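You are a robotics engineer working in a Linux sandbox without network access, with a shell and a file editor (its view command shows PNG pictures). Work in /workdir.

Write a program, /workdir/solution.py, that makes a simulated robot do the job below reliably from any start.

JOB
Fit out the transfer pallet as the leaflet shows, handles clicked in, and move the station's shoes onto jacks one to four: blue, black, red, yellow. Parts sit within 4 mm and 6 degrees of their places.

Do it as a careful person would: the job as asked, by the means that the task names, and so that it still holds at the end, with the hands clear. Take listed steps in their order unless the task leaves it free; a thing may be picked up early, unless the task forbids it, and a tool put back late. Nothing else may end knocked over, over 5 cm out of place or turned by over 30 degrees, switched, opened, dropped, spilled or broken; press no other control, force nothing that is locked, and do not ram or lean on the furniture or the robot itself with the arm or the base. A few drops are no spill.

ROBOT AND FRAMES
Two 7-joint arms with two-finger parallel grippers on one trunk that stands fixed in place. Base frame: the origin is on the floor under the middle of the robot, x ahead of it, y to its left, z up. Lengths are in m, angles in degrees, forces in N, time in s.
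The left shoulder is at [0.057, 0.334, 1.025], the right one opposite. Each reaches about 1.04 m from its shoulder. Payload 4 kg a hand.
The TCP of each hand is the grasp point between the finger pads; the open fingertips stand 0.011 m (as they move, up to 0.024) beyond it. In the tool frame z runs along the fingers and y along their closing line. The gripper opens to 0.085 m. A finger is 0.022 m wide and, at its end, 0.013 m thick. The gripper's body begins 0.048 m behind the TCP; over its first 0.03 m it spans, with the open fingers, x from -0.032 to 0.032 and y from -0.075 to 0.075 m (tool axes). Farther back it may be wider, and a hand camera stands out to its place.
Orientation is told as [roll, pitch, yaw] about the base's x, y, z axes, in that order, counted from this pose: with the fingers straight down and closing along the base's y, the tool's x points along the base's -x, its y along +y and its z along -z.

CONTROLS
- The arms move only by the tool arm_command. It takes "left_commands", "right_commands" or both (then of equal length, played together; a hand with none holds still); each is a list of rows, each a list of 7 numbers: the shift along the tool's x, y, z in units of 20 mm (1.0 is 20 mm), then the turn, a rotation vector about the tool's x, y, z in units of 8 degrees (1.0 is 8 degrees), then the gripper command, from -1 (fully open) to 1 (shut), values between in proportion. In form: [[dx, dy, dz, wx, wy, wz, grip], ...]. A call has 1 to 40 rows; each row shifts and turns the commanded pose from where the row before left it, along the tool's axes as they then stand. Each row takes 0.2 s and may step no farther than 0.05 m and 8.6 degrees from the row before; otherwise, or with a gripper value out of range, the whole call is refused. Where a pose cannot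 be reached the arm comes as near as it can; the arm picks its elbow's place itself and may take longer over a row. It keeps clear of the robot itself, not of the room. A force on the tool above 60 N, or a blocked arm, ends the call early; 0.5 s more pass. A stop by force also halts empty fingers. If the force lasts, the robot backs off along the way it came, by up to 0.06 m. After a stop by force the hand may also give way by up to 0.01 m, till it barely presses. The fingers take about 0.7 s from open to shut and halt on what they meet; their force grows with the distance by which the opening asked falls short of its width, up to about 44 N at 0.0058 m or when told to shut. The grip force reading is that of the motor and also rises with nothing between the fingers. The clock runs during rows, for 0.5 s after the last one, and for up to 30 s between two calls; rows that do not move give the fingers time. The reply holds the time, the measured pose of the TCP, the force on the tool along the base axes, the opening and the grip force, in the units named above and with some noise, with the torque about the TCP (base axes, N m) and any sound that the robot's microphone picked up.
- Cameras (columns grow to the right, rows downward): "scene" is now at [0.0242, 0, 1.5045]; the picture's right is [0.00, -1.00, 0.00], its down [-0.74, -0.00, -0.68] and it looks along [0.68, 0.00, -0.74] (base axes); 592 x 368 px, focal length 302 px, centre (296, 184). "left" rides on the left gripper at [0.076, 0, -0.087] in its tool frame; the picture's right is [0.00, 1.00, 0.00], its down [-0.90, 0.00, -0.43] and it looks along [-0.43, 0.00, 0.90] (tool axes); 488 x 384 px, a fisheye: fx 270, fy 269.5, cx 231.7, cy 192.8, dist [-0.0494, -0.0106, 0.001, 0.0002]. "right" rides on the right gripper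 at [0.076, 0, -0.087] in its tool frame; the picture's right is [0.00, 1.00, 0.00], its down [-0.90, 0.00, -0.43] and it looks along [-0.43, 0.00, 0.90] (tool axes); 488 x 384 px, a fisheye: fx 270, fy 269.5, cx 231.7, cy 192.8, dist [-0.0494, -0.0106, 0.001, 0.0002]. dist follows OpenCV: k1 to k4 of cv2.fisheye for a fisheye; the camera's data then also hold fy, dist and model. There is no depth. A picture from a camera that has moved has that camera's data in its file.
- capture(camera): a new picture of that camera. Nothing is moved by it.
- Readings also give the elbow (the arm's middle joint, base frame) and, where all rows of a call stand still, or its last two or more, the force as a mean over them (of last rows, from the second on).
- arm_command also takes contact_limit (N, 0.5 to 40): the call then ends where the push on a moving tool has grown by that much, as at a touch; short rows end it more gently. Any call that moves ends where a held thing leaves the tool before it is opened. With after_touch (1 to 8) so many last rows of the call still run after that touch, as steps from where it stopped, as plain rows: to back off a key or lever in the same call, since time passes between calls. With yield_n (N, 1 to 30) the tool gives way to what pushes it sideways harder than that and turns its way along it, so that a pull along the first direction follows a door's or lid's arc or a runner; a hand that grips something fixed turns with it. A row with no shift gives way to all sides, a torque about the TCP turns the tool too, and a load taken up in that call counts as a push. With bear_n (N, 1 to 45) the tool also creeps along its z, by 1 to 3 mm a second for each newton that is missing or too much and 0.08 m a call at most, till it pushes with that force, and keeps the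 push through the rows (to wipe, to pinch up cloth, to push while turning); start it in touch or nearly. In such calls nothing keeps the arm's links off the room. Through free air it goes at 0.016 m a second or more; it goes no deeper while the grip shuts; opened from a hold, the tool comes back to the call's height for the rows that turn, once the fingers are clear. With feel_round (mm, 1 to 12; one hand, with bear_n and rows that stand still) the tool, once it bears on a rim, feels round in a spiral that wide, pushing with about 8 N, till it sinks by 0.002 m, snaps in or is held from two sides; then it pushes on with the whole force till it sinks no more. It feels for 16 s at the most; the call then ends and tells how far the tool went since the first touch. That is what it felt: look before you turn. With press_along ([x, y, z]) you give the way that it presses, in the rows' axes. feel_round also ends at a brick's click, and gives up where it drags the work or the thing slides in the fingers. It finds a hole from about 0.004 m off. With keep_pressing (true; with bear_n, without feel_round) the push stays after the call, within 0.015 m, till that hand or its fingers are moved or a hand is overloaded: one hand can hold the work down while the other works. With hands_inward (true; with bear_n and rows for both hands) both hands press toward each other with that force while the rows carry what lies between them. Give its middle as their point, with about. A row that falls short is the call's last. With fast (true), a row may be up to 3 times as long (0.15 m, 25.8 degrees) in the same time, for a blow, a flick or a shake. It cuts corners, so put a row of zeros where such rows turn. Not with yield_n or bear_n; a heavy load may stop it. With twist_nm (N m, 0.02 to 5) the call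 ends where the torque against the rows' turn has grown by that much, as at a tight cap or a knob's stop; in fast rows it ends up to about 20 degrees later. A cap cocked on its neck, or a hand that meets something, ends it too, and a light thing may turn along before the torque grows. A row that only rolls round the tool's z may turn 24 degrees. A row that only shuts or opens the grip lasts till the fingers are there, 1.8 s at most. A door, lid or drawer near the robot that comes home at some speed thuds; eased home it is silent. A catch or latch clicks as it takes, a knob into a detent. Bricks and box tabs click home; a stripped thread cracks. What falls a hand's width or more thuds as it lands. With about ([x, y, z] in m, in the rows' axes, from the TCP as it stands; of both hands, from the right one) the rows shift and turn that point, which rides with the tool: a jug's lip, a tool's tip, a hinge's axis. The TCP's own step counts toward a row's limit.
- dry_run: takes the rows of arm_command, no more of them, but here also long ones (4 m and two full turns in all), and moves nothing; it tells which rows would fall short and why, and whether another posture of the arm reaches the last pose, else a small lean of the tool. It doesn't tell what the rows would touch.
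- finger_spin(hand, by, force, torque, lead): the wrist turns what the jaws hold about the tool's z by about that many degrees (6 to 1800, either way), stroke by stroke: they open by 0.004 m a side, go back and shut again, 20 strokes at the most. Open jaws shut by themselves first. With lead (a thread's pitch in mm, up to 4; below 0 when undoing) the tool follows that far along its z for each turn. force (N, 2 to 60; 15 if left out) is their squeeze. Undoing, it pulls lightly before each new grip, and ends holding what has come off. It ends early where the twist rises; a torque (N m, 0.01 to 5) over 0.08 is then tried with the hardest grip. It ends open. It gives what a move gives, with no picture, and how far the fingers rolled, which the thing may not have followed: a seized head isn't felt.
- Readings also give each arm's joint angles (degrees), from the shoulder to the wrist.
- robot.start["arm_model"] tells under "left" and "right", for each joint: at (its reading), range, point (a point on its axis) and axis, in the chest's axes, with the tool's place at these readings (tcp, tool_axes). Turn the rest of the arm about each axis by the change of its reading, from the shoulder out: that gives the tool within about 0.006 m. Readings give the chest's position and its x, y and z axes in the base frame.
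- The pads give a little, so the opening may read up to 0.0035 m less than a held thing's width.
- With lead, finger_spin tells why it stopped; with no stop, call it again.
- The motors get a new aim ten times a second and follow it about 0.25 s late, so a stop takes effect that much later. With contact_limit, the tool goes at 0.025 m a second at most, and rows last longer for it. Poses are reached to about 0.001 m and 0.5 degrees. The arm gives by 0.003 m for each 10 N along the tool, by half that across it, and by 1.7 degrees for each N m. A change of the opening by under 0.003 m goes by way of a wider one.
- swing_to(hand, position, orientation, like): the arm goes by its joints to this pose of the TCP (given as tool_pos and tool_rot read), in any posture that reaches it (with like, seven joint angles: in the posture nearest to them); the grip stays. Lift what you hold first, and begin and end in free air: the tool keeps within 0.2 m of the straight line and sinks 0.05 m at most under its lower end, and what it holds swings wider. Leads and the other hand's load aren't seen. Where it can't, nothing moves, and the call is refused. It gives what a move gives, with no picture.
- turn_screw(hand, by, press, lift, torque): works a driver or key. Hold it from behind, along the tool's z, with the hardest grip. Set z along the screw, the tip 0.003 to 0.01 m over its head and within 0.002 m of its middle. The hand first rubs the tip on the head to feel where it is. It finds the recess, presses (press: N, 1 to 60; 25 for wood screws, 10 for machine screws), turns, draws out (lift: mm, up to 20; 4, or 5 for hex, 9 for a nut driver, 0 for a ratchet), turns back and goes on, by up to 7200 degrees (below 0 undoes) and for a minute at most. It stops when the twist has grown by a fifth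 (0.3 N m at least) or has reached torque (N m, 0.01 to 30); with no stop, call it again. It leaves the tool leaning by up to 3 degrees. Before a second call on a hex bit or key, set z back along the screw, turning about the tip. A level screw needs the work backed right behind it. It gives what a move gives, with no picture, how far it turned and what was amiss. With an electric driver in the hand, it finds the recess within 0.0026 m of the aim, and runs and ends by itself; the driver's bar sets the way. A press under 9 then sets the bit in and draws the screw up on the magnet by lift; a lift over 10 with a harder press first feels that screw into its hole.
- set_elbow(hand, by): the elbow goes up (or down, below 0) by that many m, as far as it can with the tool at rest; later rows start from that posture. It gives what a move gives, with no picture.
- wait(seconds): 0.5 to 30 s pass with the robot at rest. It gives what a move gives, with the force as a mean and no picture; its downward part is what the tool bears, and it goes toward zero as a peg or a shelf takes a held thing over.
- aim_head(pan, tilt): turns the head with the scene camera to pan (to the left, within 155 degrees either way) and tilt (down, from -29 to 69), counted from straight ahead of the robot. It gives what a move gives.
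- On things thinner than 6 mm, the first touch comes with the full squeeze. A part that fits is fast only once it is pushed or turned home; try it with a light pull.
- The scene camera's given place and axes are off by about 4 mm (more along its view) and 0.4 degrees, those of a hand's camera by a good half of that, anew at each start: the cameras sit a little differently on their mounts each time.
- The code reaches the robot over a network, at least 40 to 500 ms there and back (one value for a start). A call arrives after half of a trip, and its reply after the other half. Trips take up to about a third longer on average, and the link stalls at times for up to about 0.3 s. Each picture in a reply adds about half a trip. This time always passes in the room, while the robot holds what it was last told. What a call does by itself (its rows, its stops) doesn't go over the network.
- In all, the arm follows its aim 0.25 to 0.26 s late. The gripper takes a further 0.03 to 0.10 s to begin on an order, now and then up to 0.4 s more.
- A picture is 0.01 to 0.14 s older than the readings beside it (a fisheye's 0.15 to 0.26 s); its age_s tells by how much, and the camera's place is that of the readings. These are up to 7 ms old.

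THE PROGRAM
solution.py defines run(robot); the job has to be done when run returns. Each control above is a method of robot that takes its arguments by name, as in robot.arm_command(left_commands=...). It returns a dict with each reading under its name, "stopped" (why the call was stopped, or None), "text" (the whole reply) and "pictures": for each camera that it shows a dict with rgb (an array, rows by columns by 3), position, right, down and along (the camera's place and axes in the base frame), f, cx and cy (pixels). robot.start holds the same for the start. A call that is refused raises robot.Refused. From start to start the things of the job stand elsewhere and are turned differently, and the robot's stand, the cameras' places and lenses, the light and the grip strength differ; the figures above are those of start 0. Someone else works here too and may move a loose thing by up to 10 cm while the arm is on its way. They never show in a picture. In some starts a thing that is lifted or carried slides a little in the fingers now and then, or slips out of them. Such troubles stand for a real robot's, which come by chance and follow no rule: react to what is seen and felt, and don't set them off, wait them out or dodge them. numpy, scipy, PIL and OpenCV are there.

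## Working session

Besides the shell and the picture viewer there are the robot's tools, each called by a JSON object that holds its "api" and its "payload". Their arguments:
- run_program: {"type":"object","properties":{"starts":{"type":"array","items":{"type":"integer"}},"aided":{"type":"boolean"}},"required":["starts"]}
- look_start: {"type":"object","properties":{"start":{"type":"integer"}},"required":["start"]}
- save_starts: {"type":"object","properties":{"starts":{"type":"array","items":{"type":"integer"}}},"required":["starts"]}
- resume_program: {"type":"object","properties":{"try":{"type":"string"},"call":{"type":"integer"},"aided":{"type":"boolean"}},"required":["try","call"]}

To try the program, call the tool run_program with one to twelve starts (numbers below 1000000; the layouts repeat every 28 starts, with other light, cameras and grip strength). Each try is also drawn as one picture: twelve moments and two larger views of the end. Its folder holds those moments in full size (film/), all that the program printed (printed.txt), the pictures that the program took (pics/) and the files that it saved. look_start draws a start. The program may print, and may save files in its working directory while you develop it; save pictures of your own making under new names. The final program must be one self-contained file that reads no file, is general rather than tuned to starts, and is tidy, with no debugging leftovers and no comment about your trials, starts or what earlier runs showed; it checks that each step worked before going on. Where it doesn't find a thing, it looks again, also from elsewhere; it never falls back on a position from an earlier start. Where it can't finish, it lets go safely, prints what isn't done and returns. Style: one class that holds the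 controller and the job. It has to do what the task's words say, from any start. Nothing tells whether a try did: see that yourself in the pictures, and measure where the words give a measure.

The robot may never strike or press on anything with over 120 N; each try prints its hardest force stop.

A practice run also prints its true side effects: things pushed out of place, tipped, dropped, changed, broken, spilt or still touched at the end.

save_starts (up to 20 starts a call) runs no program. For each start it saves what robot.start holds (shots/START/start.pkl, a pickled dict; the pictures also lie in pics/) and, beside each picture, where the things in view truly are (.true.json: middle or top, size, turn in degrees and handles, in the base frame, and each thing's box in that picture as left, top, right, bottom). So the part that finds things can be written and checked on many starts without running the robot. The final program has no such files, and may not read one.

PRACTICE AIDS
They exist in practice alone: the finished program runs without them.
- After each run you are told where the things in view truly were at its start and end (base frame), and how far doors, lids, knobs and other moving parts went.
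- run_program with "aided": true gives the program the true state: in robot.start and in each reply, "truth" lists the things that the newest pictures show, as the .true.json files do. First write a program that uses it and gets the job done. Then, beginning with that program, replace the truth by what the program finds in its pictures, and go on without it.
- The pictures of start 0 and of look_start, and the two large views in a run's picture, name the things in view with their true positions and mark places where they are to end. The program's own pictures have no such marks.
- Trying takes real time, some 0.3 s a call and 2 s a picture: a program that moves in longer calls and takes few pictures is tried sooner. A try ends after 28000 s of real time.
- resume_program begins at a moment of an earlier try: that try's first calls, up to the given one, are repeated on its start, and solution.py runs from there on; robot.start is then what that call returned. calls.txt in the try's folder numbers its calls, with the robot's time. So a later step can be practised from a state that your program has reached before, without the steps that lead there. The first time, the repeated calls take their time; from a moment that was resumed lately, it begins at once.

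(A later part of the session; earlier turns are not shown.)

View /workdir/view/a.png

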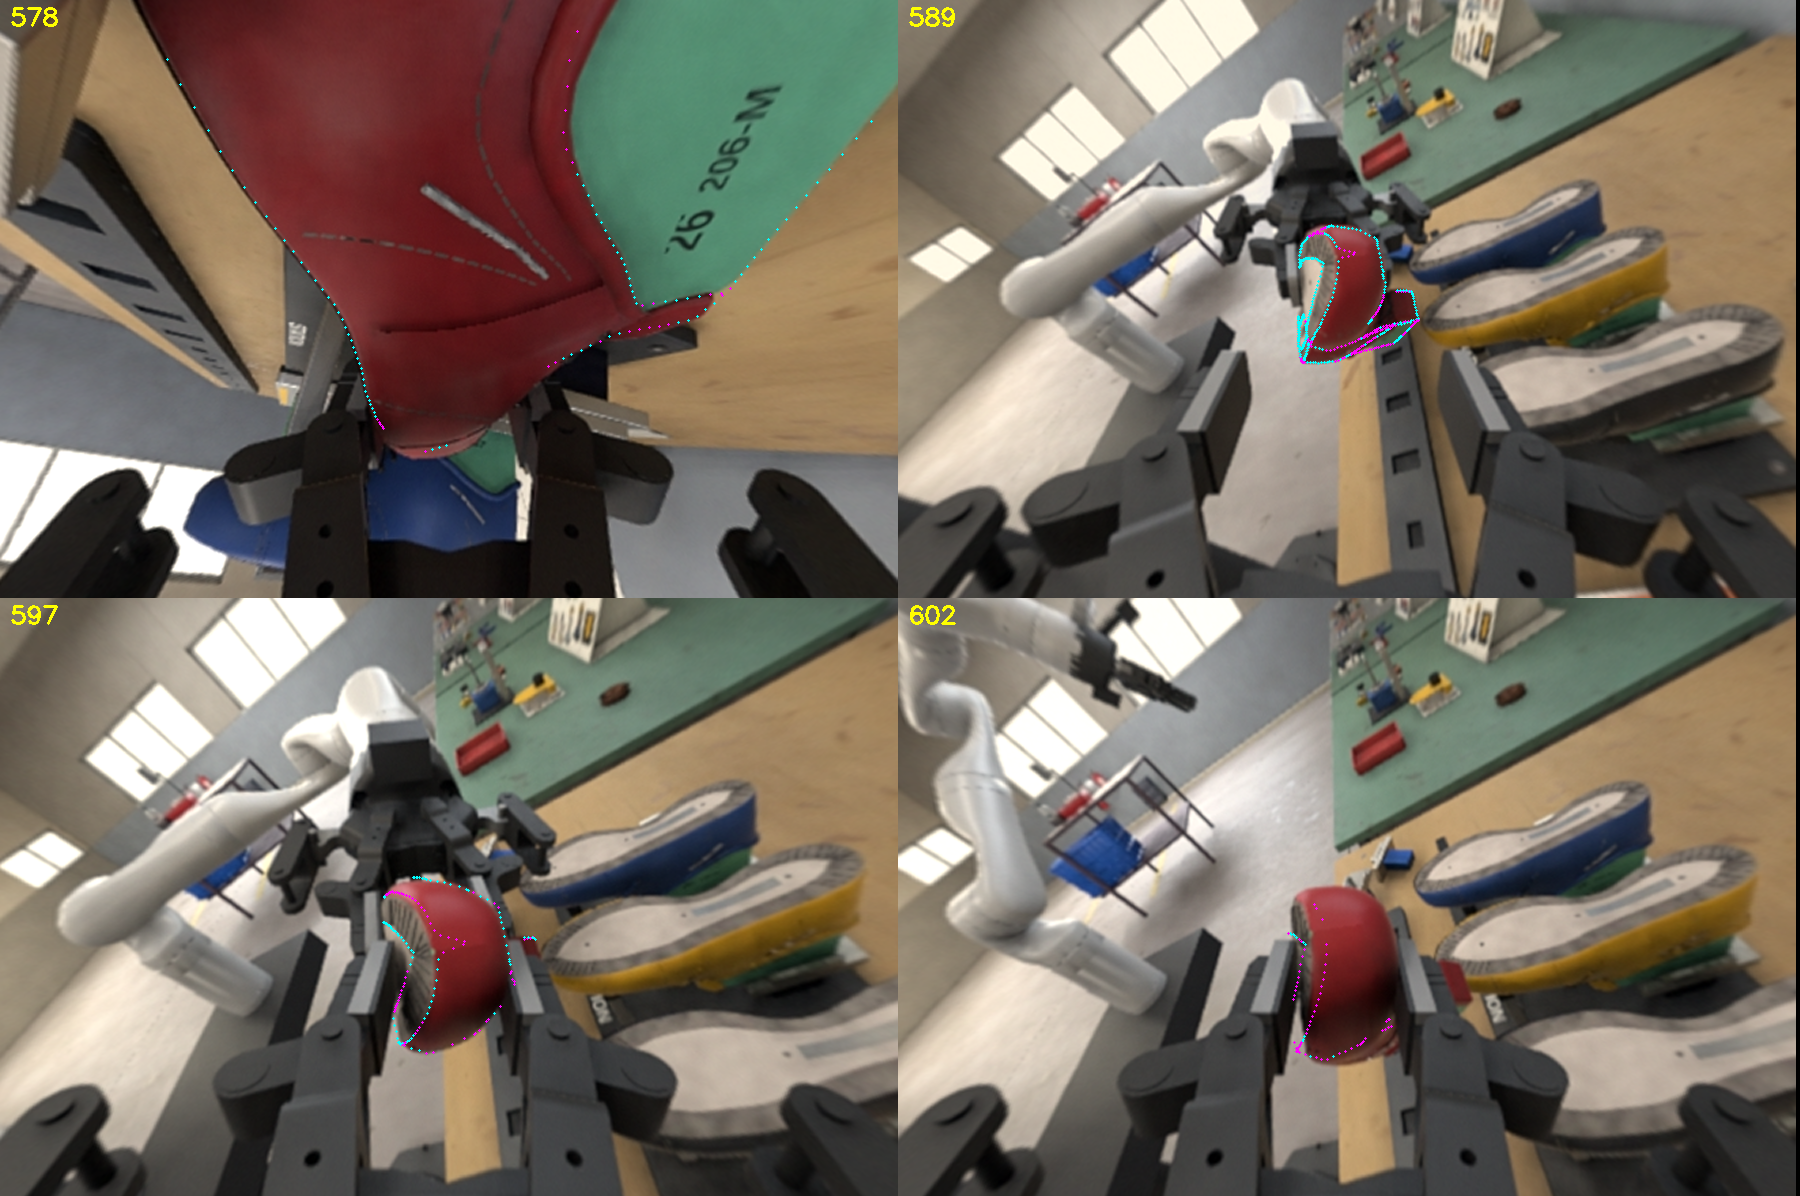

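```bash
cd /workdir; ls; ls src dev runs; wc -l src/*; cat src/10_geometry.py src/20_models.py
```

```text
dev
pics
runs
shots
solution.py
src
start0
view
dev:
build.py
common.py
draw.py
e1.py
e2.py
e3.py
e4.py
fitshoe.py
fitshoe2.py
fitshoe3.py
geo.py
hull.py
hullviews.pkl
lib0.py
mount0_left.pkl
mount0_right.pkl
regr.py
replay.py
s1.py
shoe0.py
shoe_table.txt
shoe_table0.txt
show.py
t1.py
t10.py
t11.py
t12.py
t13.py
t14.py
t15.py
t16.py
t17.py
t18.py
t19.py
t2.py
t20.py
t21.py
t22.py
t23.py
t24.py
t3.py
t4.py
t5.py
t6.py
t7.py
t8.py
t9.py
trace.py
world1.pkl
world11.pkl
world14.pkl
world2.pkl
world3.pkl
world8.pkl

runs:
002_start1
004_start0
005_start0
006_start0
007_start0
010_start1
010_start11
010_start14
010_start2
010_start3
010_start8
011_start2
012_start2
013_start2

src:
10_geometry.py
20_models.py
30_vision.py
35_find.py
40_arm.py
45_grips.py
50_job.py
55_job.py
  197 src/10_geometry.py
  143 src/20_models.py
  283 src/30_vision.py
  111 src/35_find.py
  104 src/40_arm.py
  135 src/45_grips.py
  228 src/50_job.py
  485 src/55_job.py
 1686 total
"""Fits out the shoe transfer pallet: handles, jack posts, toe rests, then the four shoes.

Every thing has a small mesh. It is found by colour in the hand cameras' pictures and placed exactly by
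fitting the mesh's edges. A part goes to its place in one hand, or from hand to hand where one arm
cannot do both ends of the move. Poses are 4 x 4 matrices in metres; meshes are drawn in millimetres.
"""
from functools import lru_cache
from itertools import product
from types import SimpleNamespace

import cv2
import numpy as np
from scipy.ndimage import gaussian_filter, maximum_filter, minimum_filter1d
from scipy.spatial import cKDTree
from scipy.spatial.transform import Rotation

MM = 0.001
UP = np.array([0.0, 0.0, 1.0])


# ---------------------------------------------------------------- poses

def pose(position=(0, 0, 0), rotation=np.eye(3)):
    """One pose or, like most of the helpers below, a whole array of them."""
    matrix = np.zeros(np.broadcast_shapes(np.shape(position)[:-1], np.shape(rotation)[:-2]) + (4, 4))
    matrix[..., :3, :3], matrix[..., :3, 3], matrix[..., 3, 3] = rotation, position, 1
    return matrix


def turn(axes, *degrees):
    angles = np.stack(np.broadcast_arrays(*degrees), axis=-1)
    return Rotation.from_euler(axes, angles.reshape(-1, len(axes)), degrees=True).as_matrix().reshape(*angles.shape[:-1], 3, 3)


def spin(vector):
    return Rotation.from_rotvec(vector).as_matrix()


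def spin_of(rotation):
    return Rotation.from_matrix(rotation).as_rotvec()


def inverse(frame):
    return pose(-(frame[..., None, :3, 3] @ frame[..., :3, :3])[..., 0, :], frame[..., :3, :3].swapaxes(-1, -2))


def carry(frame, points):
    origin = frame[..., :3, 3].reshape(*frame.shape[:-2], *[1] * (np.ndim(points) - 1), 3)
    return np.asarray(points) @ frame[..., :3, :3].swapaxes(-1, -2) + origin


def shifted(frame, by):
    return pose(frame[..., :3, 3] + by, frame[..., :3, :3])


def backed(tool, distance):
    return shifted(tool, -distance * tool[..., :3, 2])


def unit(vectors):
    return vectors / (np.linalg.norm(vectors, axis=-1, keepdims=True) + 1e-12)


def apart(a, b):
    """Distance (m) and angle (degrees) between two poses."""
    return np.linalg.norm(a[:3, 3] - b[:3, 3]), np.degrees(np.linalg.norm(spin_of(a[:3, :3].T @ b[:3, :3])))


def pointing(tilt, azimuth=0.0, twist=0.0):
    """Tool axes tilted from straight down toward the azimuth; with no twist the camera is on top."""
    return turn('ZY', azimuth, -tilt) @ np.diag([1.0, -1.0, -1.0]) @ turn('z', twist)


def directions(count):
    """Unit vectors spread evenly over the sphere, from straight up to straight down."""
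    z, around = np.linspace(1, -1, count), np.arange(count) * np.pi * (3 - 5 ** 0.5)
    return np.c_[np.sqrt(1 - z * z) * np.cos(around), np.sqrt(1 - z * z) * np.sin(around), z]


WAYS = directions(150)
ATTITUDES = turn('ZYZ', np.arange(0, 360, 15)[:, None], -np.degrees(np.arccos(WAYS[:, 2])),
                 -np.degrees(np.arctan2(WAYS[:, 1], WAYS[:, 0]))).reshape(-1, 3, 3)


# ---------------------------------------------------------------- meshes

PAINTS = ('wood', 'room', 'red', 'orange', 'yellow', 'green', 'mint', 'blue', 'black', 'slate', 'steel', 'grey', 'white',
          'navy', 'leather', 'paper', 'mirror')


def loft(rings, paint, ends=None):
    """Closed solid through rings of points; paint is one colour or one for each patch between the rings."""
    rings = np.asarray(rings, float)
    count, around = rings.shape[:2]
    paint = np.broadcast_to(paint, (count - 1, around))
    faces = []
    for i, k in product(range(count - 1), range(around)):
        a, b, c, d = rings[i, k], rings[i, (k + 1) % around], rings[i + 1, (k + 1) % around], rings[i + 1, k]
        faces += [((a, b, c), paint[i, k]), ((a, c, d), paint[i, k])]
    for k in range(around):
        faces.append(((rings[0].mean(0), rings[0, (k + 1) % around], rings[0, k]), ends or paint[0, k]))
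        faces.append(((rings[-1].mean(0), rings[-1, k], rings[-1, (k + 1) % around]), ends or paint[-1, k]))
    outward = sum(np.linalg.det(corners) for corners, _ in faces) > 0
    return [(corners if outward else corners[::-1], colour) for corners, colour in faces]


def rectangle(length, width, x=0.0, y=0.0):
    return np.array([(-1, -1), (1, -1), (1, 1), (-1, 1)]) * (length / 2, width / 2) + (x, y)


def circle(diameter, x=0.0, y=0.0):
    angles = np.arange(12) * np.pi / 6
    return np.c_[np.cos(angles), np.sin(angles)] * diameter * 0.508 + (x, y)


def level(outline, z):
    return np.c_[outline, np.full(len(outline), z)]


def prism(outline, bottom, top, paint, ends=None):
    return loft([level(outline, bottom), level(outline, top)], paint, ends)


def pillow(length, width, bottom, top, radius, paint):
    """A box with rounded edges."""
    core = np.repeat(rectangle(length - 2 * radius, width - 2 * radius), 3, axis=0)
    outward = turn('z', np.add.outer((180, 270, 0, 90), (0, 45, 90)).ravel())[:, :2, 0] * np.tile((1, 1.04, 1), 4)[:, None]
    profile = [(0.0, 0.0), (0.735, 0.265), (1.0, 1.0)]
    return loft([level(core + out * radius * outward, bottom + up * radius) for out, up in profile]
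                + [level(core + out * radius * outward, top - up * radius) for out, up in profile[::-1]], paint)


def mark(outline, z, paint):
    """A flat patch that faces up."""
    ring = level(outline, z)
    return [((ring.mean(0), ring[k - 1], ring[k]), paint) for k in range(len(ring))]


def mesh(*solids, grain=4.0):
    """Triangles, points along their edges and points spread over the surface, all in metres."""
    faces = [face for solid in solids for face in solid]
    corners = np.array([face[0] for face in faces])
    normals = np.cross(corners[:, 1] - corners[:, 0], corners[:, 2] - corners[:, 0])
    areas = np.linalg.norm(normals, axis=1) / 2
    real = areas > 1e-3
    corners, normals, areas = corners[real], unit(normals[real]), areas[real]
    paints = np.array([PAINTS.index(face[1]) for face in faces])[real]
    shared = {}
    for face, k in product(range(len(corners)), range(3)):
        ends = sorted(tuple(end) for end in corners[face, [k - 1, k]].round(3))
        shared.setdefault(tuple(ends), []).append(face)
    points, tangents, sides, sharp = [], [], [], []
    for (a, b), pair in shared.items():
        first, second = pair[0], pair[-1]
        facing = normals[first] @ normals[second]
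        marked = first == second or paints[first] != paints[second] or facing < 0.6
        if marked or facing < 0.99999:
            step = np.subtract(b, a)
            count = max(1, round(np.linalg.norm(step) / (0.6 * grain)))
            points += [a + step * (i + 0.5) / count for i in range(count)]
            tangents += [unit(step)] * count
            sides += [(first, second)] * count
            sharp += [marked] * count
    chance = np.random.default_rng(0)
    owner = np.searchsorted(np.cumsum(areas), np.arange(0.5, areas.sum() / grain ** 2) * grain ** 2)
    skin = np.einsum('nk,nkd->nd', chance.dirichlet((1, 1, 1), len(owner)), corners[owner])
    vertices = np.unique(corners.reshape(-1, 3).round(3), axis=0)
    inside = cKDTree(np.array(points)[sharp]).query(skin)[0] > 0.5 * grain
    groups = [np.flatnonzero(inside & (paints[owner] == paint)) for paint in np.unique(paints[owner[inside]])]
    probes = np.concatenate([group[thinned(skin[group], max(10, 220 * len(group) // inside.sum()))] for group in groups])
    shown = [np.maximum(normals[owner[probes]] @ way, 0) * ~hidden(way, skin[probes] * MM, corners * MM) for way in WAYS]
    return SimpleNamespace(
        corners=corners * MM, normals=normals, paints=paints, vertices=vertices * MM,
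        middle=(vertices.min(0) + vertices.max(0)) / 2 * MM, radius=np.linalg.norm(np.ptp(vertices, axis=0)) / 2 * MM,
        edge=np.array(points) * MM, tangents=np.array(tangents), sides=np.array(sides), sharp=np.array(sharp),
        grain=grain, skin=np.r_[skin, vertices] * MM, probes=(skin[probes] * MM).astype(np.float32), probe_paints=paints[owner[probes]],
        shown=np.array(shown, np.float32) / np.sum(shown, axis=1).mean())


def thinned(points, count):
    """Indices of so many points that lie far from one another."""
    chosen, distance = [0], np.full(len(points), np.inf)
    for _ in range(min(count, len(points)) - 1):
        distance = np.minimum(distance, np.linalg.norm(points - points[chosen[-1]], axis=1))
        chosen.append(distance.argmax())
    return np.array(chosen)


def hidden(eye, points, corners, slack=0.0012):
    """Which points lie behind a triangle as seen from the eye."""
    a, b, c = (corners - eye).transpose(1, 0, 2)
    volume = np.einsum('ij,ij->i', a, np.cross(b, c))
    a, b, c, volume = (value[volume < 0] for value in (a, b, c, volume))
    rays = points - eye
    rays = rays - slack * unit(rays)
    u, v, w = (rays @ (np.cross(p, q) / volume[:, None]).T for p, q in ((b, c), (c, a), (a, b)))
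    return ((u > 0) & (v > 0) & (w > 0) & (u + v + w > 1)).any(axis=1)

# ---------------------------------------------------------------- the things

BENCH_HEIGHT = 0.74                     # m; nominal, until it has been measured
BAYS = (132, 44, -44, -132)             # y of jacks one to four on the pallet and on the station
POST_X, REST_X, HANDLE_Y, LEG_X = 58, -58, 197, 40
PALLET_HEIGHT, RACK_HEIGHT, STATION_HEIGHT = 24, 18, 6
SOCKET_DEPTH, STATION_SINK, PLATE_TOP = 14, 10.5, 49
SHOE_ORDER = ('blue', 'black', 'red', 'yellow')

# A lasted shoe, sole up, from toe to heel, with its origin at the thimble's mouth. For each section: x, then
# (y, z) of the insole's edge, the feather edge, the widest place, the flank, the collar and the top's edge on
# one side, and y of the same six on the other side.
SHOE_SECTIONS = np.array([
@@SHOE@@])


def shoe_solids(colour):
    rings = []
    for x, *rest in SHOE_SECTIONS:
        outer, heights, inner = rest[:12:2], rest[1:12:2], rest[12:]
        ring = list(zip(inner[::-1], heights[::-1])) + list(zip(outer, heights))
        rings.append([(x, y, z) for y, z in ring])
    crown = ['mint' if x > -47 else colour for x in SHOE_SECTIONS[:-1, 0]]
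    sole = ['white' if -140 < x < 20 else 'grey' for x in SHOE_SECTIONS[:-1, 0]]
    paint = [[top, colour, colour, colour, 'grey', middle, 'grey', colour, colour, colour, top, top]
             for top, middle in zip(crown, sole)]
    thimble = [(corners[::-1], black) for corners, black in mark(circle(7.5), -0.1, 'black')]
    return [loft(rings, paint), thimble]


def post_solids(x=0.0, y=0.0, z=0.0):
    """A jack post; the origin of each small part is the middle of its foot."""
    solids = [prism(rectangle(27, 17.5, x, y), z, z + 42, 'navy'), prism(rectangle(68, 36, x, y), z + 42, z + 49, 'mirror', 'steel'),
              loft([level(circle(across, x, y), z + up) for across, up in ((6, 49), (6, 65), (3, 67))], 'mirror')]
    for side in (-1, 1):
        solids.append(loft([level(rectangle(41, 8, x, y + side * 13.9), z + 49.05),
                            level(rectangle(41, 4, x, y + side * 15.9), z + 55)], 'mirror', 'steel'))
    return solids


def rest_solids():
    return [prism(rectangle(11.3, 17.5), 0, 89, 'green'), pillow(12, 30, 89, 97, 2.3, 'slate')]


def handle_solids():
    return [pillow(96, 14, 46, 61, 3.5, 'orange')] + [prism(circle(10, x), 0, 46, 'slate') for x in (-LEG_X, LEG_X)]


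def pallet_solids():
    """Its origin is the middle of its top."""
    holes = [rectangle(29, 20, POST_X, y) for y in BAYS] + [rectangle(13, 19, REST_X, y) for y in BAYS]
    holes += [circle(11, x, y) for x in (-LEG_X, LEG_X) for y in (-HANDLE_Y, HANDLE_Y)]
    slab = prism(rectangle(183.6, 430), -PALLET_HEIGHT, 0, 'paper', 'steel')
    return [slab, mark(rectangle(10.4, 340, -82.5), 0.05, 'yellow'), *(mark(hole, 0.05, 'slate') for hole in holes)]


def station_solids():
    """Its origin is on its plate, between the jacks and the toe rests."""
    solids = [prism(rectangle(178, 343, 7.5), -STATION_HEIGHT, 0, 'slate')]
    for y in BAYS:
        solids += post_solids(POST_X, y, -STATION_SINK)
        solids += [prism(rectangle(11.3, 17.5, REST_X, y), 0, 89 - STATION_SINK, 'mirror'),
                   prism(rectangle(11, 29, REST_X, y), 89 - STATION_SINK, 96.5 - STATION_SINK, 'slate')]
    return solids


def rack_solids():
    """Its origin is the middle of its top."""
    return [prism(rectangle(50, 783), -RACK_HEIGHT, 0, 'slate')]


def leaflet_solids():
    """A tent card; its origin is the middle of its front foot."""
    return [loft([[(-6, y, 0), (148, y, 262), (250, y, 0)] for y in (-211, 211)], 'paper')]


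@lru_cache(maxsize=None)
def shape_of(name):
    """The mesh of a part, of a fixture, or of a shoe by its paint."""
    if name in PAINTS:
        return mesh(*shoe_solids(name), grain=4.0)
    solids, grain = {'handle': (handle_solids, 3), 'post': (post_solids, 3), 'rest': (rest_solids, 3), 'pallet': (pallet_solids, 6),
                     'station': (station_solids, 5), 'rack': (rack_solids, 7), 'leaflet': (leaflet_solids, 11)}[name]
    return mesh(*solids(), grain=grain)


# ---------------------------------------------------------------- the hands

CAMERA = pose((0.076, 0.0, -0.087), turn('YZ', -25.5, 90))
WIDEST = 0.085


def fingertip(width):
    """How far the fingertips stand beyond the TCP at an opening."""
    return (np.sqrt(57.1 ** 2 - (width / MM / 2 - 5) ** 2) - 32) * MM


@lru_cache(maxsize=None)
def hand_blocks(opening):
    """The hand at an opening (whole mm) as boxes in the tool frame: their frames and half sizes, pads first."""
    half, tip = opening / 2, fingertip(opening * MM) / MM
    joint = np.array([half + 7.8, tip - 44.7])
    knuckle, root, drive = joint + (17.9, -6.3), np.array([12.7, -76.7]), np.array([30.6, -83.2])
    swing = np.arctan2(37.6, 43.0) - np.arctan2(*(joint - root))
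    elbow = drive + turn('z', np.degrees(swing))[:2, :2] @ (31.5, -3.8)
    bars = [((half + 3.5, tip - 34), (half + 3.5, tip - 3.5), 3.5, 11), ((half + 8.5, tip - 8), (half + 15, tip - 38), 4.5, 7.5),
            (joint, knuckle, 6, 8), (root, joint, 6.5, 19.5), (elbow, elbow + (6, 47), 7, 14), (drive, elbow, 7, 9)]
    blocks = []
    for (start, end, thick, wide), side in product(bars, (1, -1)):
        start, end = np.multiply(start, (side, 1)), np.multiply(end, (side, 1))
        lean = -np.degrees(np.arctan2(*(end - start)))
        blocks.append((pose(np.r_[0, (start + end) / 2] * MM, turn('x', lean)),
                       (wide, thick, np.linalg.norm(end - start) / 2 + thick)))
    blocks += [(pose((0, 0, -0.075)), (30, 36, 16)), (pose((0, 0, -0.118)), (39, 41, 27)),
               (pose((0, 0, -0.240)), (47, 47, 95)), (pose((0.056, 0, -0.152)), (19, 48, 17)),
               (CAMERA @ pose((0, 0, -0.017)), (20, 20, 16)), (pose((0.052, 0, -0.116)), (22, 14, 12))]
    return np.array([frame for frame, _ in blocks]), np.array([size for _, size in blocks]) * MM


def boxes(frames, halves, paint):
    """The triangles of some boxes, and points spread over their faces."""
    cube = np.array([corners for corners, _ in prism(rectangle(2, 2), -1, 1, paint)])
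    corners, skin = [], []
    for frame, half in zip(frames, halves):
        lattice = np.array(list(product(*(np.linspace(-1, 1, 2 + int(size / 0.009)) for size in half))))
        corners += [carry(frame, cube * half)]
        skin += [carry(frame, lattice[np.abs(lattice).max(axis=1) == 1] * half)]
    corners = np.concatenate(corners)
    return SimpleNamespace(corners=corners, paints=np.full(len(corners), PAINTS.index(paint)), skin=np.concatenate(skin))


@lru_cache(maxsize=None)
def hand_shape(opening):
    return boxes(*hand_blocks(opening), 'black')


def limb(start, end):
    """A link of an arm as a shape and its pose."""
    along = unit(end - start)
    across = unit(np.cross(along, (1, 2, 3)))
    return (boxes([pose()], [(0.055, 0.055, np.linalg.norm(end - start) / 2 + 0.05)], 'paper'),
            pose((start + end) / 2, np.c_[across, np.cross(along, across), along]))
```

```bash
cd /workdir; cat src/30_vision.py src/35_find.py
```

```text
# ---------------------------------------------------------------- pictures

WOOD = np.array([160.0, 130.0, 92.0])


def ramp(value, low, high):
    return np.clip((value - low) / (high - low), 0, 1)


def likenesses(image):
    """For each of the PAINTS, how much each pixel looks like it (0 to 255)."""
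    hue, saturation, value = cv2.split(cv2.cvtColor(cv2.GaussianBlur(image, (0, 0), 0.7) / 255, cv2.COLOR_RGB2HSV))

    def near(centre, full, none):
        return ramp(np.abs((hue - centre + 180) % 360 - 180), none, full)

    lit, pale = ramp(value, 0.06, 0.14), ramp(saturation, 0.36, 0.24)
    dim = ramp(saturation * value, 0.13, 0.08)
    maps = {
        'wood': near(33, 8, 14) * ramp(saturation, 0.22, 0.32) * ramp(saturation, 0.72, 0.62) * ramp(value, 0.15, 0.28),
        'room': np.full_like(hue, 0.75),
        'red': near(355, 12, 20) * ramp(saturation, 0.40, 0.55) * lit,
        'orange': near(17, 8, 13) * ramp(saturation - 0.2 * ramp(hue, 19, 27), 0.32, 0.45) * ramp(value, 0.12, 0.25),
        'yellow': near(44, 8, 13) * ramp(saturation, 0.56, 0.68) * lit,
        'green': near(120, 30, 50) * ramp(saturation, 0.30, 0.48) * lit,
        'mint': near(145, 30, 50) * ramp(saturation, 0.12, 0.24) * lit,
        'blue': near(222, 20, 35) * ramp(saturation, 0.28, 0.45) * ramp(value, 0.03, 0.08),
        'black': dim * ramp(value, 0.34, 0.20),
        'slate': dim * ramp(value, 0.52, 0.40),
        'steel': pale * ramp(value, 0.28, 0.46),
        'grey': pale * ramp(value, 0.18, 0.32),
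        'white': pale * ramp(value, 0.36, 0.56)}
    maps['mirror'] = 0.55 + 0.45 * np.maximum(pale, dim)
    maps['paper'] = 1 - maps['wood']
    maps['navy'] = np.maximum(maps['blue'], maps['black'])
    maps['leather'] = np.max([maps[colour] for colour in SHOE_ORDER], axis=0)
    return np.array([(255 * maps[paint]).astype(np.uint8) for paint in PAINTS])


def woody(image):
    hue, saturation, value = cv2.split(cv2.cvtColor(image / 255, cv2.COLOR_RGB2HSV))
    return (np.abs(hue - 34) < 9) & (saturation > 0.28) & (saturation < 0.58) & (value > 0.25)


def develop(picture, gain):
    """A picture without its lens's distortion, its colours balanced on the bench's wood where enough of that shows."""
    image = picture['rgb'].astype(np.float32)
    lens = np.array([[picture['f'], 0, picture['cx']], [0, picture.get('fy', picture['f']), picture['cy']], [0, 0, 1]])
    valid = np.ones(image.shape[:2], np.uint8)
    wood = woody(image)
    if wood.mean() > 0.04:
        gain = (WOOD / np.median(image[wood], axis=0)).astype(np.float32)
    if 'dist' in picture:
        flat = np.array([[lens[0, 0], 0, 330], [0, lens[0, 0], 225], [0, 0, 1]])
        maps = cv2.fisheye.initUndistortRectifyMap(lens, np.array(picture['dist'], float), np.eye(3), flat, (660, 440), cv2.CV_32FC1)
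        image, valid, lens = cv2.remap(image, *maps, cv2.INTER_CUBIC), cv2.remap(valid, *maps, cv2.INTER_NEAREST), flat
        valid &= cv2.circle(np.zeros_like(valid), (330, 225), int(1.3 * flat[0, 0]), 1, -1)
    image = np.maximum(image, 0) * gain
    valid = cv2.erode(valid, np.ones((5, 5)), borderValue=0) > 0
    patches, labels, sizes, _ = cv2.connectedComponentsWithStats(cv2.erode(woody(image).astype(np.uint8), np.ones((3, 3))))
    bench = np.zeros(valid.shape, np.uint8)
    large = np.isin(labels, [k for k in range(1, patches) if sizes[k, cv2.CC_STAT_AREA] > 150])
    if large.any():
        cv2.fillConvexPoly(bench, cv2.convexHull(cv2.findNonZero(large.astype(np.uint8))), 1)
    return SimpleNamespace(image=image, focal=lens[0, 0], centre=lens[:2, 2], valid=valid, gain=gain,
                           ground=1 - bench, colours=likenesses(image))


def pixels_of(view, local):
    return local[..., :2] / np.maximum(local[..., 2:], 0.002) * view.focal + view.centre.astype(local.dtype)


def project(view, points):
    """Pixels of base-frame points; the view's frame has x to the right, y down and z along the sight."""
    return pixels_of(view, carry(inverse(view.frame), points))


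def cells_of(view, local):
    """Flat indices of the pixels that show points of the view's frame; those outside land on its invalid border."""
    rows, columns = view.valid.shape
    pixels = pixels_of(view, local) + 0.5
    return np.clip(pixels[..., 1], 0, rows - 1).astype(np.int32) * columns + np.clip(pixels[..., 0], 0, columns - 1).astype(np.int32)


def in_sight(view, points, slack=0.004):
    local = carry(inverse(view.frame), points)
    return (local[..., 2] > 0.01) & (local[..., 2] < view.depth.ravel()[cells_of(view, local)] + slack)


def expect(view, things):
    """Draws the known things and the hands into a view: how far off they are and how well they explain each pixel."""
    placed = [(thing.shape, thing.frame) for thing in things if thing.frame is not None] + view.hands
    corners = np.concatenate([carry(inverse(view.frame) @ frame, shape.corners) for shape, frame in placed])
    paints = np.concatenate([shape.paints for shape, _ in placed])
    normals = np.cross(corners[:, 1] - corners[:, 0], corners[:, 2] - corners[:, 0])
    offsets = (normals * corners[:, 0]).sum(axis=1)
    outlines = (16 * pixels_of(view, corners)).astype(np.int32)
    drawn = np.flatnonzero((offsets < 0) & (corners[..., 2].min(axis=1) > 0.004) & (outlines.max(axis=1) > 0).all(axis=1)
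                           & (outlines.min(axis=1) < 16 * np.array(view.valid.shape[::-1])).all(axis=1))
    face = np.full(view.valid.shape, len(corners), np.int32)
    for k in drawn[np.argsort(-corners[drawn, :, 2].max(axis=1))].tolist():
        cv2.fillConvexPoly(face, outlines[k], k, cv2.LINE_4, 4)
    planes = np.r_[normals / np.minimum(offsets, -1e-15)[:, None], [(0, 0, 0.1)]].astype(np.float32)
    across, down = ((np.arange(size, dtype=np.float32) - np.float32(middle)) / np.float32(view.focal)
                    for size, middle in zip(face.shape[::-1], view.centre))
    nearness = planes[:, 0][face] * across + planes[:, 1][face] * down[:, None] + planes[:, 2][face]
    depth = np.maximum(1 / np.maximum(nearness, 0.1), np.r_[corners[..., 2].min(axis=1), 0].astype(np.float32)[face])
    view.depth = cv2.erode(np.where(view.valid, depth, np.float32(0)), np.ones((3, 3)))
    paint = np.where(face < len(corners), np.r_[paints, 0][face], view.ground)
    view.explained = np.take_along_axis(view.colours, paint[None], 0)[0]
    return view


# ---------------------------------------------------------------- finding a thing by its colours

def probed(view, shape, frames):
    """For each pose and probe of a mesh: how much it shows (1 in all for a whole view), how like its paint its pixel
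    is, and how well that pixel is explained already."""
    eye = carry(inverse(frames), view.frame[:3, 3]) - shape.middle
    points = carry((inverse(view.frame) @ frames).astype(np.float32), shape.probes)
    cells = cells_of(view, points)
    weight = shape.shown[(eye @ WAYS.T).argmax(axis=1)] * ((points[..., 2] < view.depth.ravel()[cells] + 0.006) & (points[..., 2] > 0.01))
    return (weight, view.colours.ravel()[cells + shape.probe_paints * view.valid.size] / np.float32(255),
            view.explained.ravel()[cells] / np.float32(255))


def evidence(views, shape, frames):
    """For each pose, how much better the mesh explains the pixels it covers than what is known does."""
    return sum((weight * (like - explained - 0.08)).sum(axis=1) for weight, like, explained in (probed(view, shape, frames) for view in views))


def resemblance(views, shape, frame, paints=PAINTS):
    """How like their paints the mesh's visible patches of these paints are, and how much of them shows."""
    weight, like, _ = np.concatenate([probed(view, shape, frame[None]) for view in views], axis=1)
    weight = weight * np.isin(shape.probe_paints, [PAINTS.index(paint) for paint in paints])
    return (weight * like).sum() / (weight.sum() + 0.002), weight.sum()


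def climb(merit, starts, middle, errors, rounds=(60, 30, 16, 10, 6, 4, 3)):
    """Improves the best of many starting poses by trying ever smaller random changes; returns the best few."""
    chance = np.random.default_rng(len(starts))
    frames, merits = starts, merit(starts)
    for number, keep in enumerate(rounds):
        frames = frames[np.argsort(-merits)[:keep]]
        steps = chance.normal(size=(len(frames), 20 + 8 * number, 6)) * errors * 0.75 ** number
        steps[:, 0] = 0
        centres = carry(frames, middle)[:, None]
        turns = spin(steps[..., 3:].reshape(-1, 3)).reshape(*steps.shape[:2], 3, 3)
        tried = pose(centres + steps[..., :3], turns) @ pose(-centres) @ frames[:, None]
        scores = merit(tried.reshape(-1, 4, 4)).reshape(steps.shape[:2])
        frames, merits = tried[np.arange(len(frames)), scores.argmax(axis=1)], scores.max(axis=1)
    return frames[np.argsort(-merits)]


def clusters(views, paints, grid, spread, count):
    """The places in a grid of points where most views show one of the paints and nothing known accounts for it."""
    votes, voters = np.zeros((2, *grid.shape[:3]), np.float32)
    for view in views:
        fresh = np.maximum(view.colours[[PAINTS.index(paint) for paint in paints]].max(axis=0).astype(np.float32) - view.explained, 0)
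        local = carry(inverse(view.frame), grid)
        cells = cells_of(view, local)
        seen = (local[..., 2] > 0.02) & (local[..., 2] < view.depth.ravel()[cells])
        votes += seen * np.sqrt(cv2.blur(fresh / 255, (5, 5)).ravel()[cells].clip(0, 1))
        voters += seen
    density = gaussian_filter((votes / (voters + 0.7)) ** 4, spread, mode='nearest')
    peaks = (density == maximum_filter(density, 5)) & (density > 0.002)
    return grid[peaks][np.argsort(-density[peaks])[:count]]


# ---------------------------------------------------------------- placing a thing by its edges

def sample(image, pixels):
    return cv2.remap(image, pixels.astype(np.float32), None, cv2.INTER_LINEAR, borderMode=cv2.BORDER_REPLICATE)


def edge_matches(view, shape, frame, reach):
    """Pairs the visible edges of a mesh with edges in the picture that lie within reach pixels across them."""
    eye = carry(inverse(frame), view.frame[:3, 3])
    facing = (np.einsum('ij,ij->i', shape.normals, eye - shape.corners[:, 0]) > 0)[shape.sides]
    index = np.flatnonzero((facing[:, 0] != facing[:, 1]) | (shape.sharp & facing[:, 0]))
    index = index[in_sight(view, carry(frame, shape.edge[index]))]
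    index = index[~hidden(eye, shape.edge[index], shape.corners)]
    if not len(index):
        return None
    points, facing = carry(frame, shape.edge[index]), facing[index]
    near = np.where(facing[:, 0], shape.sides[index, 0], shape.sides[index, 1])
    far = shape.sides[index].sum(axis=1) - near
    pixels = project(view, points)
    along = project(view, points + MM * shape.tangents[index] @ frame[:3, :3].T) - pixels
    normals = unit(along[:, ::-1] * (1, -1))
    inward = project(view, points + 0.05 * (carry(frame, shape.corners[near].mean(axis=1)) - points)) - pixels
    normals *= -np.sign(np.einsum('ij,ij->i', normals, inward) + 1e-12)[:, None]
    offsets = np.arange(-reach - 2, reach + 2.1, 0.5)
    line = pixels[:, None] + offsets[:, None] * normals[:, None]
    profile = sum(sample(view.image, line + side * unit(along)[:, None]) for side in (-1, 0, 1)) / 3
    strength = np.linalg.norm(profile[:, 2:] - profile[:, :-2], axis=2)[:, 3:-3]
    inner, outer = np.zeros((2, *line.shape[:2]))
    for paint in set(shape.paints[near]) | set(shape.paints[far]):
        likeness = sample(view.colours[paint], line) / 255
        inner[shape.paints[near] == paint] = likeness[shape.paints[near] == paint]
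        outer[shape.paints[far] == paint] = likeness[shape.paints[far] == paint]
    beyond = np.where((facing.all(axis=1) & (near != far))[:, None], outer[:, 8:], 1 - inner[:, 8:])
    likely = (0.1 + 0.9 * inner[:, :-8]) * (0.4 + 0.6 * beyond)
    offsets = offsets[4:-4]
    merit = np.sqrt(strength) * likely * np.exp(-0.5 * (offsets / (0.9 * reach)) ** 2)
    merit[:, 1:-1] *= (strength[:, 1:-1] >= strength[:, :-2]) & (strength[:, 1:-1] >= strength[:, 2:])
    best, row = 1 + merit[:, 1:-1].argmax(axis=1), np.arange(len(index))
    before, peak, after = (strength[row, best + k] for k in (-1, 0, 1))
    miss = offsets[best] + np.clip(0.25 * (after - before) / (2 * peak - before - after + 1e-6), -0.25, 0.25)
    slope = np.stack([((project(view, points + 0.1 * MM * axis) - pixels) * normals).sum(axis=1) for axis in np.eye(3)], 1)
    scale = view.focal * MM / np.linalg.norm(points - view.frame[:3, 3], axis=1)
    return SimpleNamespace(index=index, points=points, slope=slope / (0.1 * MM), miss=miss, scale=scale,
                           weight=ramp(peak, 3, 14) * likely[row, best] * (merit[row, best] > 0),
                           length=np.minimum(np.linalg.norm(along, axis=1) / scale, 1))


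def robust(found, reach):
    """Least-squares weights of edge matches. Far ones count less, and so do very close views, where the mesh's own errors show."""
    weight = found.weight * found.length / (1 + (found.miss / max(0.5, 0.35 * reach)) ** 2) ** 1.5
    return weight / (1 + (0.55 * found.scale) ** 4) ** 0.5


def nudged(frame, twist, axes):
    """The frame shifted along and turned about the given axes."""
    return axes @ pose(twist[:3], spin(twist[3:])) @ inverse(axes) @ frame


def twist_rows(found, axes):
    local = found.slope @ axes[:3, :3]
    return np.c_[local, np.cross(carry(inverse(axes), found.points), local)]


def leeway(*values):
    """Expected errors: three shifts in mm and three turns in degrees."""
    return np.r_[np.multiply(values[:3], MM), np.radians(values[3:])]


def fit(views, shape, start, errors, axes=None, reaches=(8, 6, 4, 3, 2, 2)):
    """Moves a mesh onto its edges in the views. Returns the pose and the share of its edges that agree."""
    axes = pose(carry(start, shape.middle)) if axes is None else axes
    frame, twist, agreeing = start, np.zeros(6), 0.0
    for reach in reaches:
        matches = [found for found in (edge_matches(view, shape, frame, reach) for view in views) if found]
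        if not matches:
            return frame, 0.0
        normal, gradient = np.diag(errors ** -2.0), -twist / errors ** 2
        for found in matches:
            rows, weight = twist_rows(found, shifted(axes, axes[:3, :3] @ twist[:3])), robust(found, reach)
            normal, gradient = normal + rows.T * weight @ rows, gradient + rows.T * weight @ found.miss
        twist = twist + np.linalg.solve(normal, gradient)
        frame = nudged(start, twist, axes)
        agreeing = (sum((found.length * np.sqrt(found.weight) * (np.abs(found.miss) < 0.8 + 0.4 * found.scale)).sum() for found in matches)
                    / (5 + sum(found.length.sum() for found in matches)))
    return frame, agreeing


def edge_shift(view, shape, before, after):
    """By how many pixels a mesh's visible edges move across themselves from one pose to another."""
    found = edge_matches(view, shape, after, 2)
    return np.abs((found.slope * (found.points - carry(before, shape.edge[found.index]))).sum(axis=1) * found.weight).max() if found else 0.0


def calibrate(views, shape, start):
    """Fits a level mesh and the mounting of the cameras together. Returns the mesh's pose and each camera's error."""
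    cameras = sorted({view.camera for view in views})
    errors = np.r_[leeway(30, 30, 10, 0.02, 0.02, 5), np.tile(leeway(3, 3, 5, 0.3, 0.3, 0.3), len(cameras)),
                   np.tile(leeway(0.4, 0.4, 0.4, 0.06, 0.06, 0.06), len(views))]
    axes, state = pose(start[:3, 3]), np.zeros(len(errors))
    blocks = np.arange(len(errors)).reshape(-1, 6)
    for reach in (14, 10, 7, 5, 3, 2, 2, 2):
        normal, gradient = np.diag(errors ** -2.0), -state / errors ** 2
        for view, own in zip(views, blocks[1 + len(cameras):]):
            mount, trial = blocks[1 + cameras.index(view.camera)], SimpleNamespace(**vars(view))
            trial.frame = nudged(view.frame, state[mount] + state[own], view.frame)
            found = edge_matches(trial, shape, nudged(start, state[:6], axes), reach)
            if found:
                rows, weight = np.zeros((len(found.miss), len(errors))), robust(found, reach)
                rows[:, :6] = twist_rows(found, axes)
                rows[:, mount] = rows[:, own] = -twist_rows(found, trial.frame)
                normal, gradient = normal + rows.T * weight @ rows, gradient + rows.T * weight @ found.miss
        state = state + np.linalg.solve(normal, gradient)
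    return nudged(start, state[:6], axes), {camera: pose(state[own[:3]], spin(state[own[3:]])) for camera, own in zip(cameras, blocks[1:])}

# ---------------------------------------------------------------- searching the bench

TELLTALES = {'shoe': ('red', 'yellow', 'blue', 'white', 'mint'), 'handle': ('orange',), 'rest': ('green',), 'post': ('steel', 'navy')}
SURE, STILL, PLAIN = 0.52, 0.52, 0.72     # least quality of a find; least match of a known thing; a match beyond doubt
CELL = 0.005
PLAN = np.stack(np.meshgrid(np.arange(0.2, 1.4, CELL), np.arange(-1.1, 1.1, CELL), [0.0], indexing='ij'), axis=-1)[:, :, 0]


def plan_cells(points):
    """Where points lie in maps of the room as seen from above."""
    index = ((points[..., :2] - PLAN[0, 0, :2]) / CELL + 0.5).astype(int)
    return index[..., 0].clip(0, PLAN.shape[0] - 1), index[..., 1].clip(0, PLAN.shape[1] - 1)


def bench_map(views, height):
    """How far each cell of the plan lies inside the outline of the wooden top."""
    wood = np.zeros(PLAN.shape[:2], np.uint8)
    for view in views:
        cells = cells_of(view, carry(inverse(view.frame), PLAN + UP * height))
        wood |= (view.colours[PAINTS.index('wood')].ravel()[cells] > 200) & view.valid.ravel()[cells]
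    _, labels, sizes, _ = cv2.connectedComponentsWithStats(cv2.morphologyEx(wood, cv2.MORPH_OPEN, np.ones((3, 3))))
    top = (labels == 1 + sizes[1:, cv2.CC_STAT_AREA].argmax()).astype(np.uint8)
    cv2.fillConvexPoly(top, cv2.convexHull(cv2.findNonZero(top)), 1)
    return CELL * (cv2.distanceTransform(top, cv2.DIST_L2, 3) - cv2.distanceTransform(1 - top, cv2.DIST_L2, 3))


def nearest_views(views, point, count=5):
    """The closest views that show the neighbourhood of a point."""
    around = point + 0.02 * WAYS[:75:5]
    showing = [view for view in views if in_sight(view, around).mean() > 0.3]
    return sorted(showing, key=lambda view: np.linalg.norm(view.frame[:3, 3] - point))[:count]


def judged(views, shape, frame, agreeing):
    """A pose, how much of the thing shows, how well colours and edges match, and how sure a find it would be."""
    like, covered = resemblance(views, shape, frame)
    gained = evidence(views, shape, frame[None])[0] / (covered + 0.1)
    return SimpleNamespace(frame=frame, covered=covered, like=like, agreeing=agreeing, match=0.5 * like + 0.5 * agreeing,
                           quality=0.25 * like + 0.25 * gained + 0.5 * agreeing)


def merit_of(found):
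    return found.quality * min(found.covered, 4) ** 0.3


def refine(views, shape, start, reaches=(8, 6, 4, 3, 2, 2)):
    """Fits a resting thing near a pose, and sets it exactly upright if its edges allow that."""
    frame, agreeing = fit(views, shape, start, leeway(6, 6, 6, 8, 8, 8), reaches=reaches)
    if frame[2, 2] > 0.94:
        level_axes = turn('z', np.degrees(np.arctan2(frame[1, 0], frame[0, 0])))
        straight = pose(carry(frame, shape.middle), level_axes) @ pose(-shape.middle)
        straight, share = fit(views, shape, straight, leeway(3, 3, 3, 0.01, 0.01, 5), reaches=(5, 3, 2, 2))
        if share > agreeing - 0.06:
            frame, agreeing = straight, share
    return judged(views, shape, frame, agreeing)


def track(views, shape, start, errors, axes=None):
    """Refits a thing in close views; where that fits poorly, other starts within its leeway are tried too."""
    axes = pose(carry(start, shape.middle)) if axes is None else axes

    def fitted(frame):
        return judged(views, shape, *fit(views, shape, frame, errors, axes, reaches=(14, 9, 6, 4, 3, 2, 2)))

    best = fitted(start)
    if best.match < PLAIN:
        twists = np.random.default_rng(0).normal(size=(1500, 6)) * errors * 1.5
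        starts = axes @ pose(twists[:, :3], spin(twists[:, 3:])) @ inverse(axes) @ start
        other = max(map(fitted, starts[np.argsort(-evidence(views, shape, starts))[:4]]), key=merit_of)
        best = other if merit_of(other) > merit_of(best) + 0.03 else best
    return best


def find_fixture(views, shape, telltale, height, nearest, farthest):
    """A level thing that faces the robot, with its origin at a height and between two distances ahead."""
    def merit(frames):
        return evidence(views, shape, frames)

    def fitted(frame):
        seen = judged(views, shape, *fit(views, shape, frame, leeway(20, 20, 0.2, 0.01, 0.01, 4), reaches=(12, 8, 5, 3, 2)))
        seen.quality *= 0.5 + 0.5 * resemblance(views, shape, seen.frame, [telltale])[0]
        return seen

    places = list(product(np.arange(nearest, farthest, 0.02), np.arange(-0.65, 0.65, 0.03), [height]))
    starts = pose(np.array(places)[:, None], turn('z', np.arange(-20, 21, 10))).reshape(-1, 4, 4)
    starts, found = starts[np.argsort(-merit(starts))], []
    while len(starts) and len(found) < 6:
        close = np.linalg.norm(starts[:, :3, 3] - starts[0, :3, 3], axis=1) < 0.12
        found.append(fitted(climb(merit, starts[close][:12], shape.middle, leeway(10, 15, 0, 0, 0, 3), rounds=(12, 6, 4, 2, 1, 1))[0]))
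        starts = starts[~close]
    for sideways, angle in ((0, 4), (20, 0), (0, 7), (10, 2), (10, -2)):
        best = max(found, key=merit_of).frame
        found += [fitted(best @ pose((0, side * sideways * MM, 0), turn('z', side * angle))) for side in (1, -1)]
    return max(found, key=merit_of)


def find_near(views, shape, point, paint, bench):
    """The best pose, in any attitude, of a thing that shows a paint at about that point."""
    own = shape.probe_paints == PAINTS.index('leather' if paint in SHOE_ORDER else paint)
    outline = shape.vertices[thinned(shape.vertices, 30)]

    def merit(frames):
        lowest = carry(frames, outline)[..., 2].min(axis=1) - bench
        return evidence(views, shape, frames) - len(views) * (ramp(lowest, 0, -0.03) + 0.3 * ramp(lowest, 0.025, 0.15))

    starts = pose(point, ATTITUDES) @ pose(-shape.probes[own].mean(axis=0))
    resting = shifted(starts, UP * (bench - carry(starts, outline)[..., 2].min(axis=1))[:, None])
    spread = 3 + 80 * shape.radius
    frames = climb(merit, np.r_[starts[::2], resting], shape.middle, leeway(spread, spread, spread, 9, 9, 9))
    return max((refine(views, shape, frame) for frame in frames), key=merit_of)
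```

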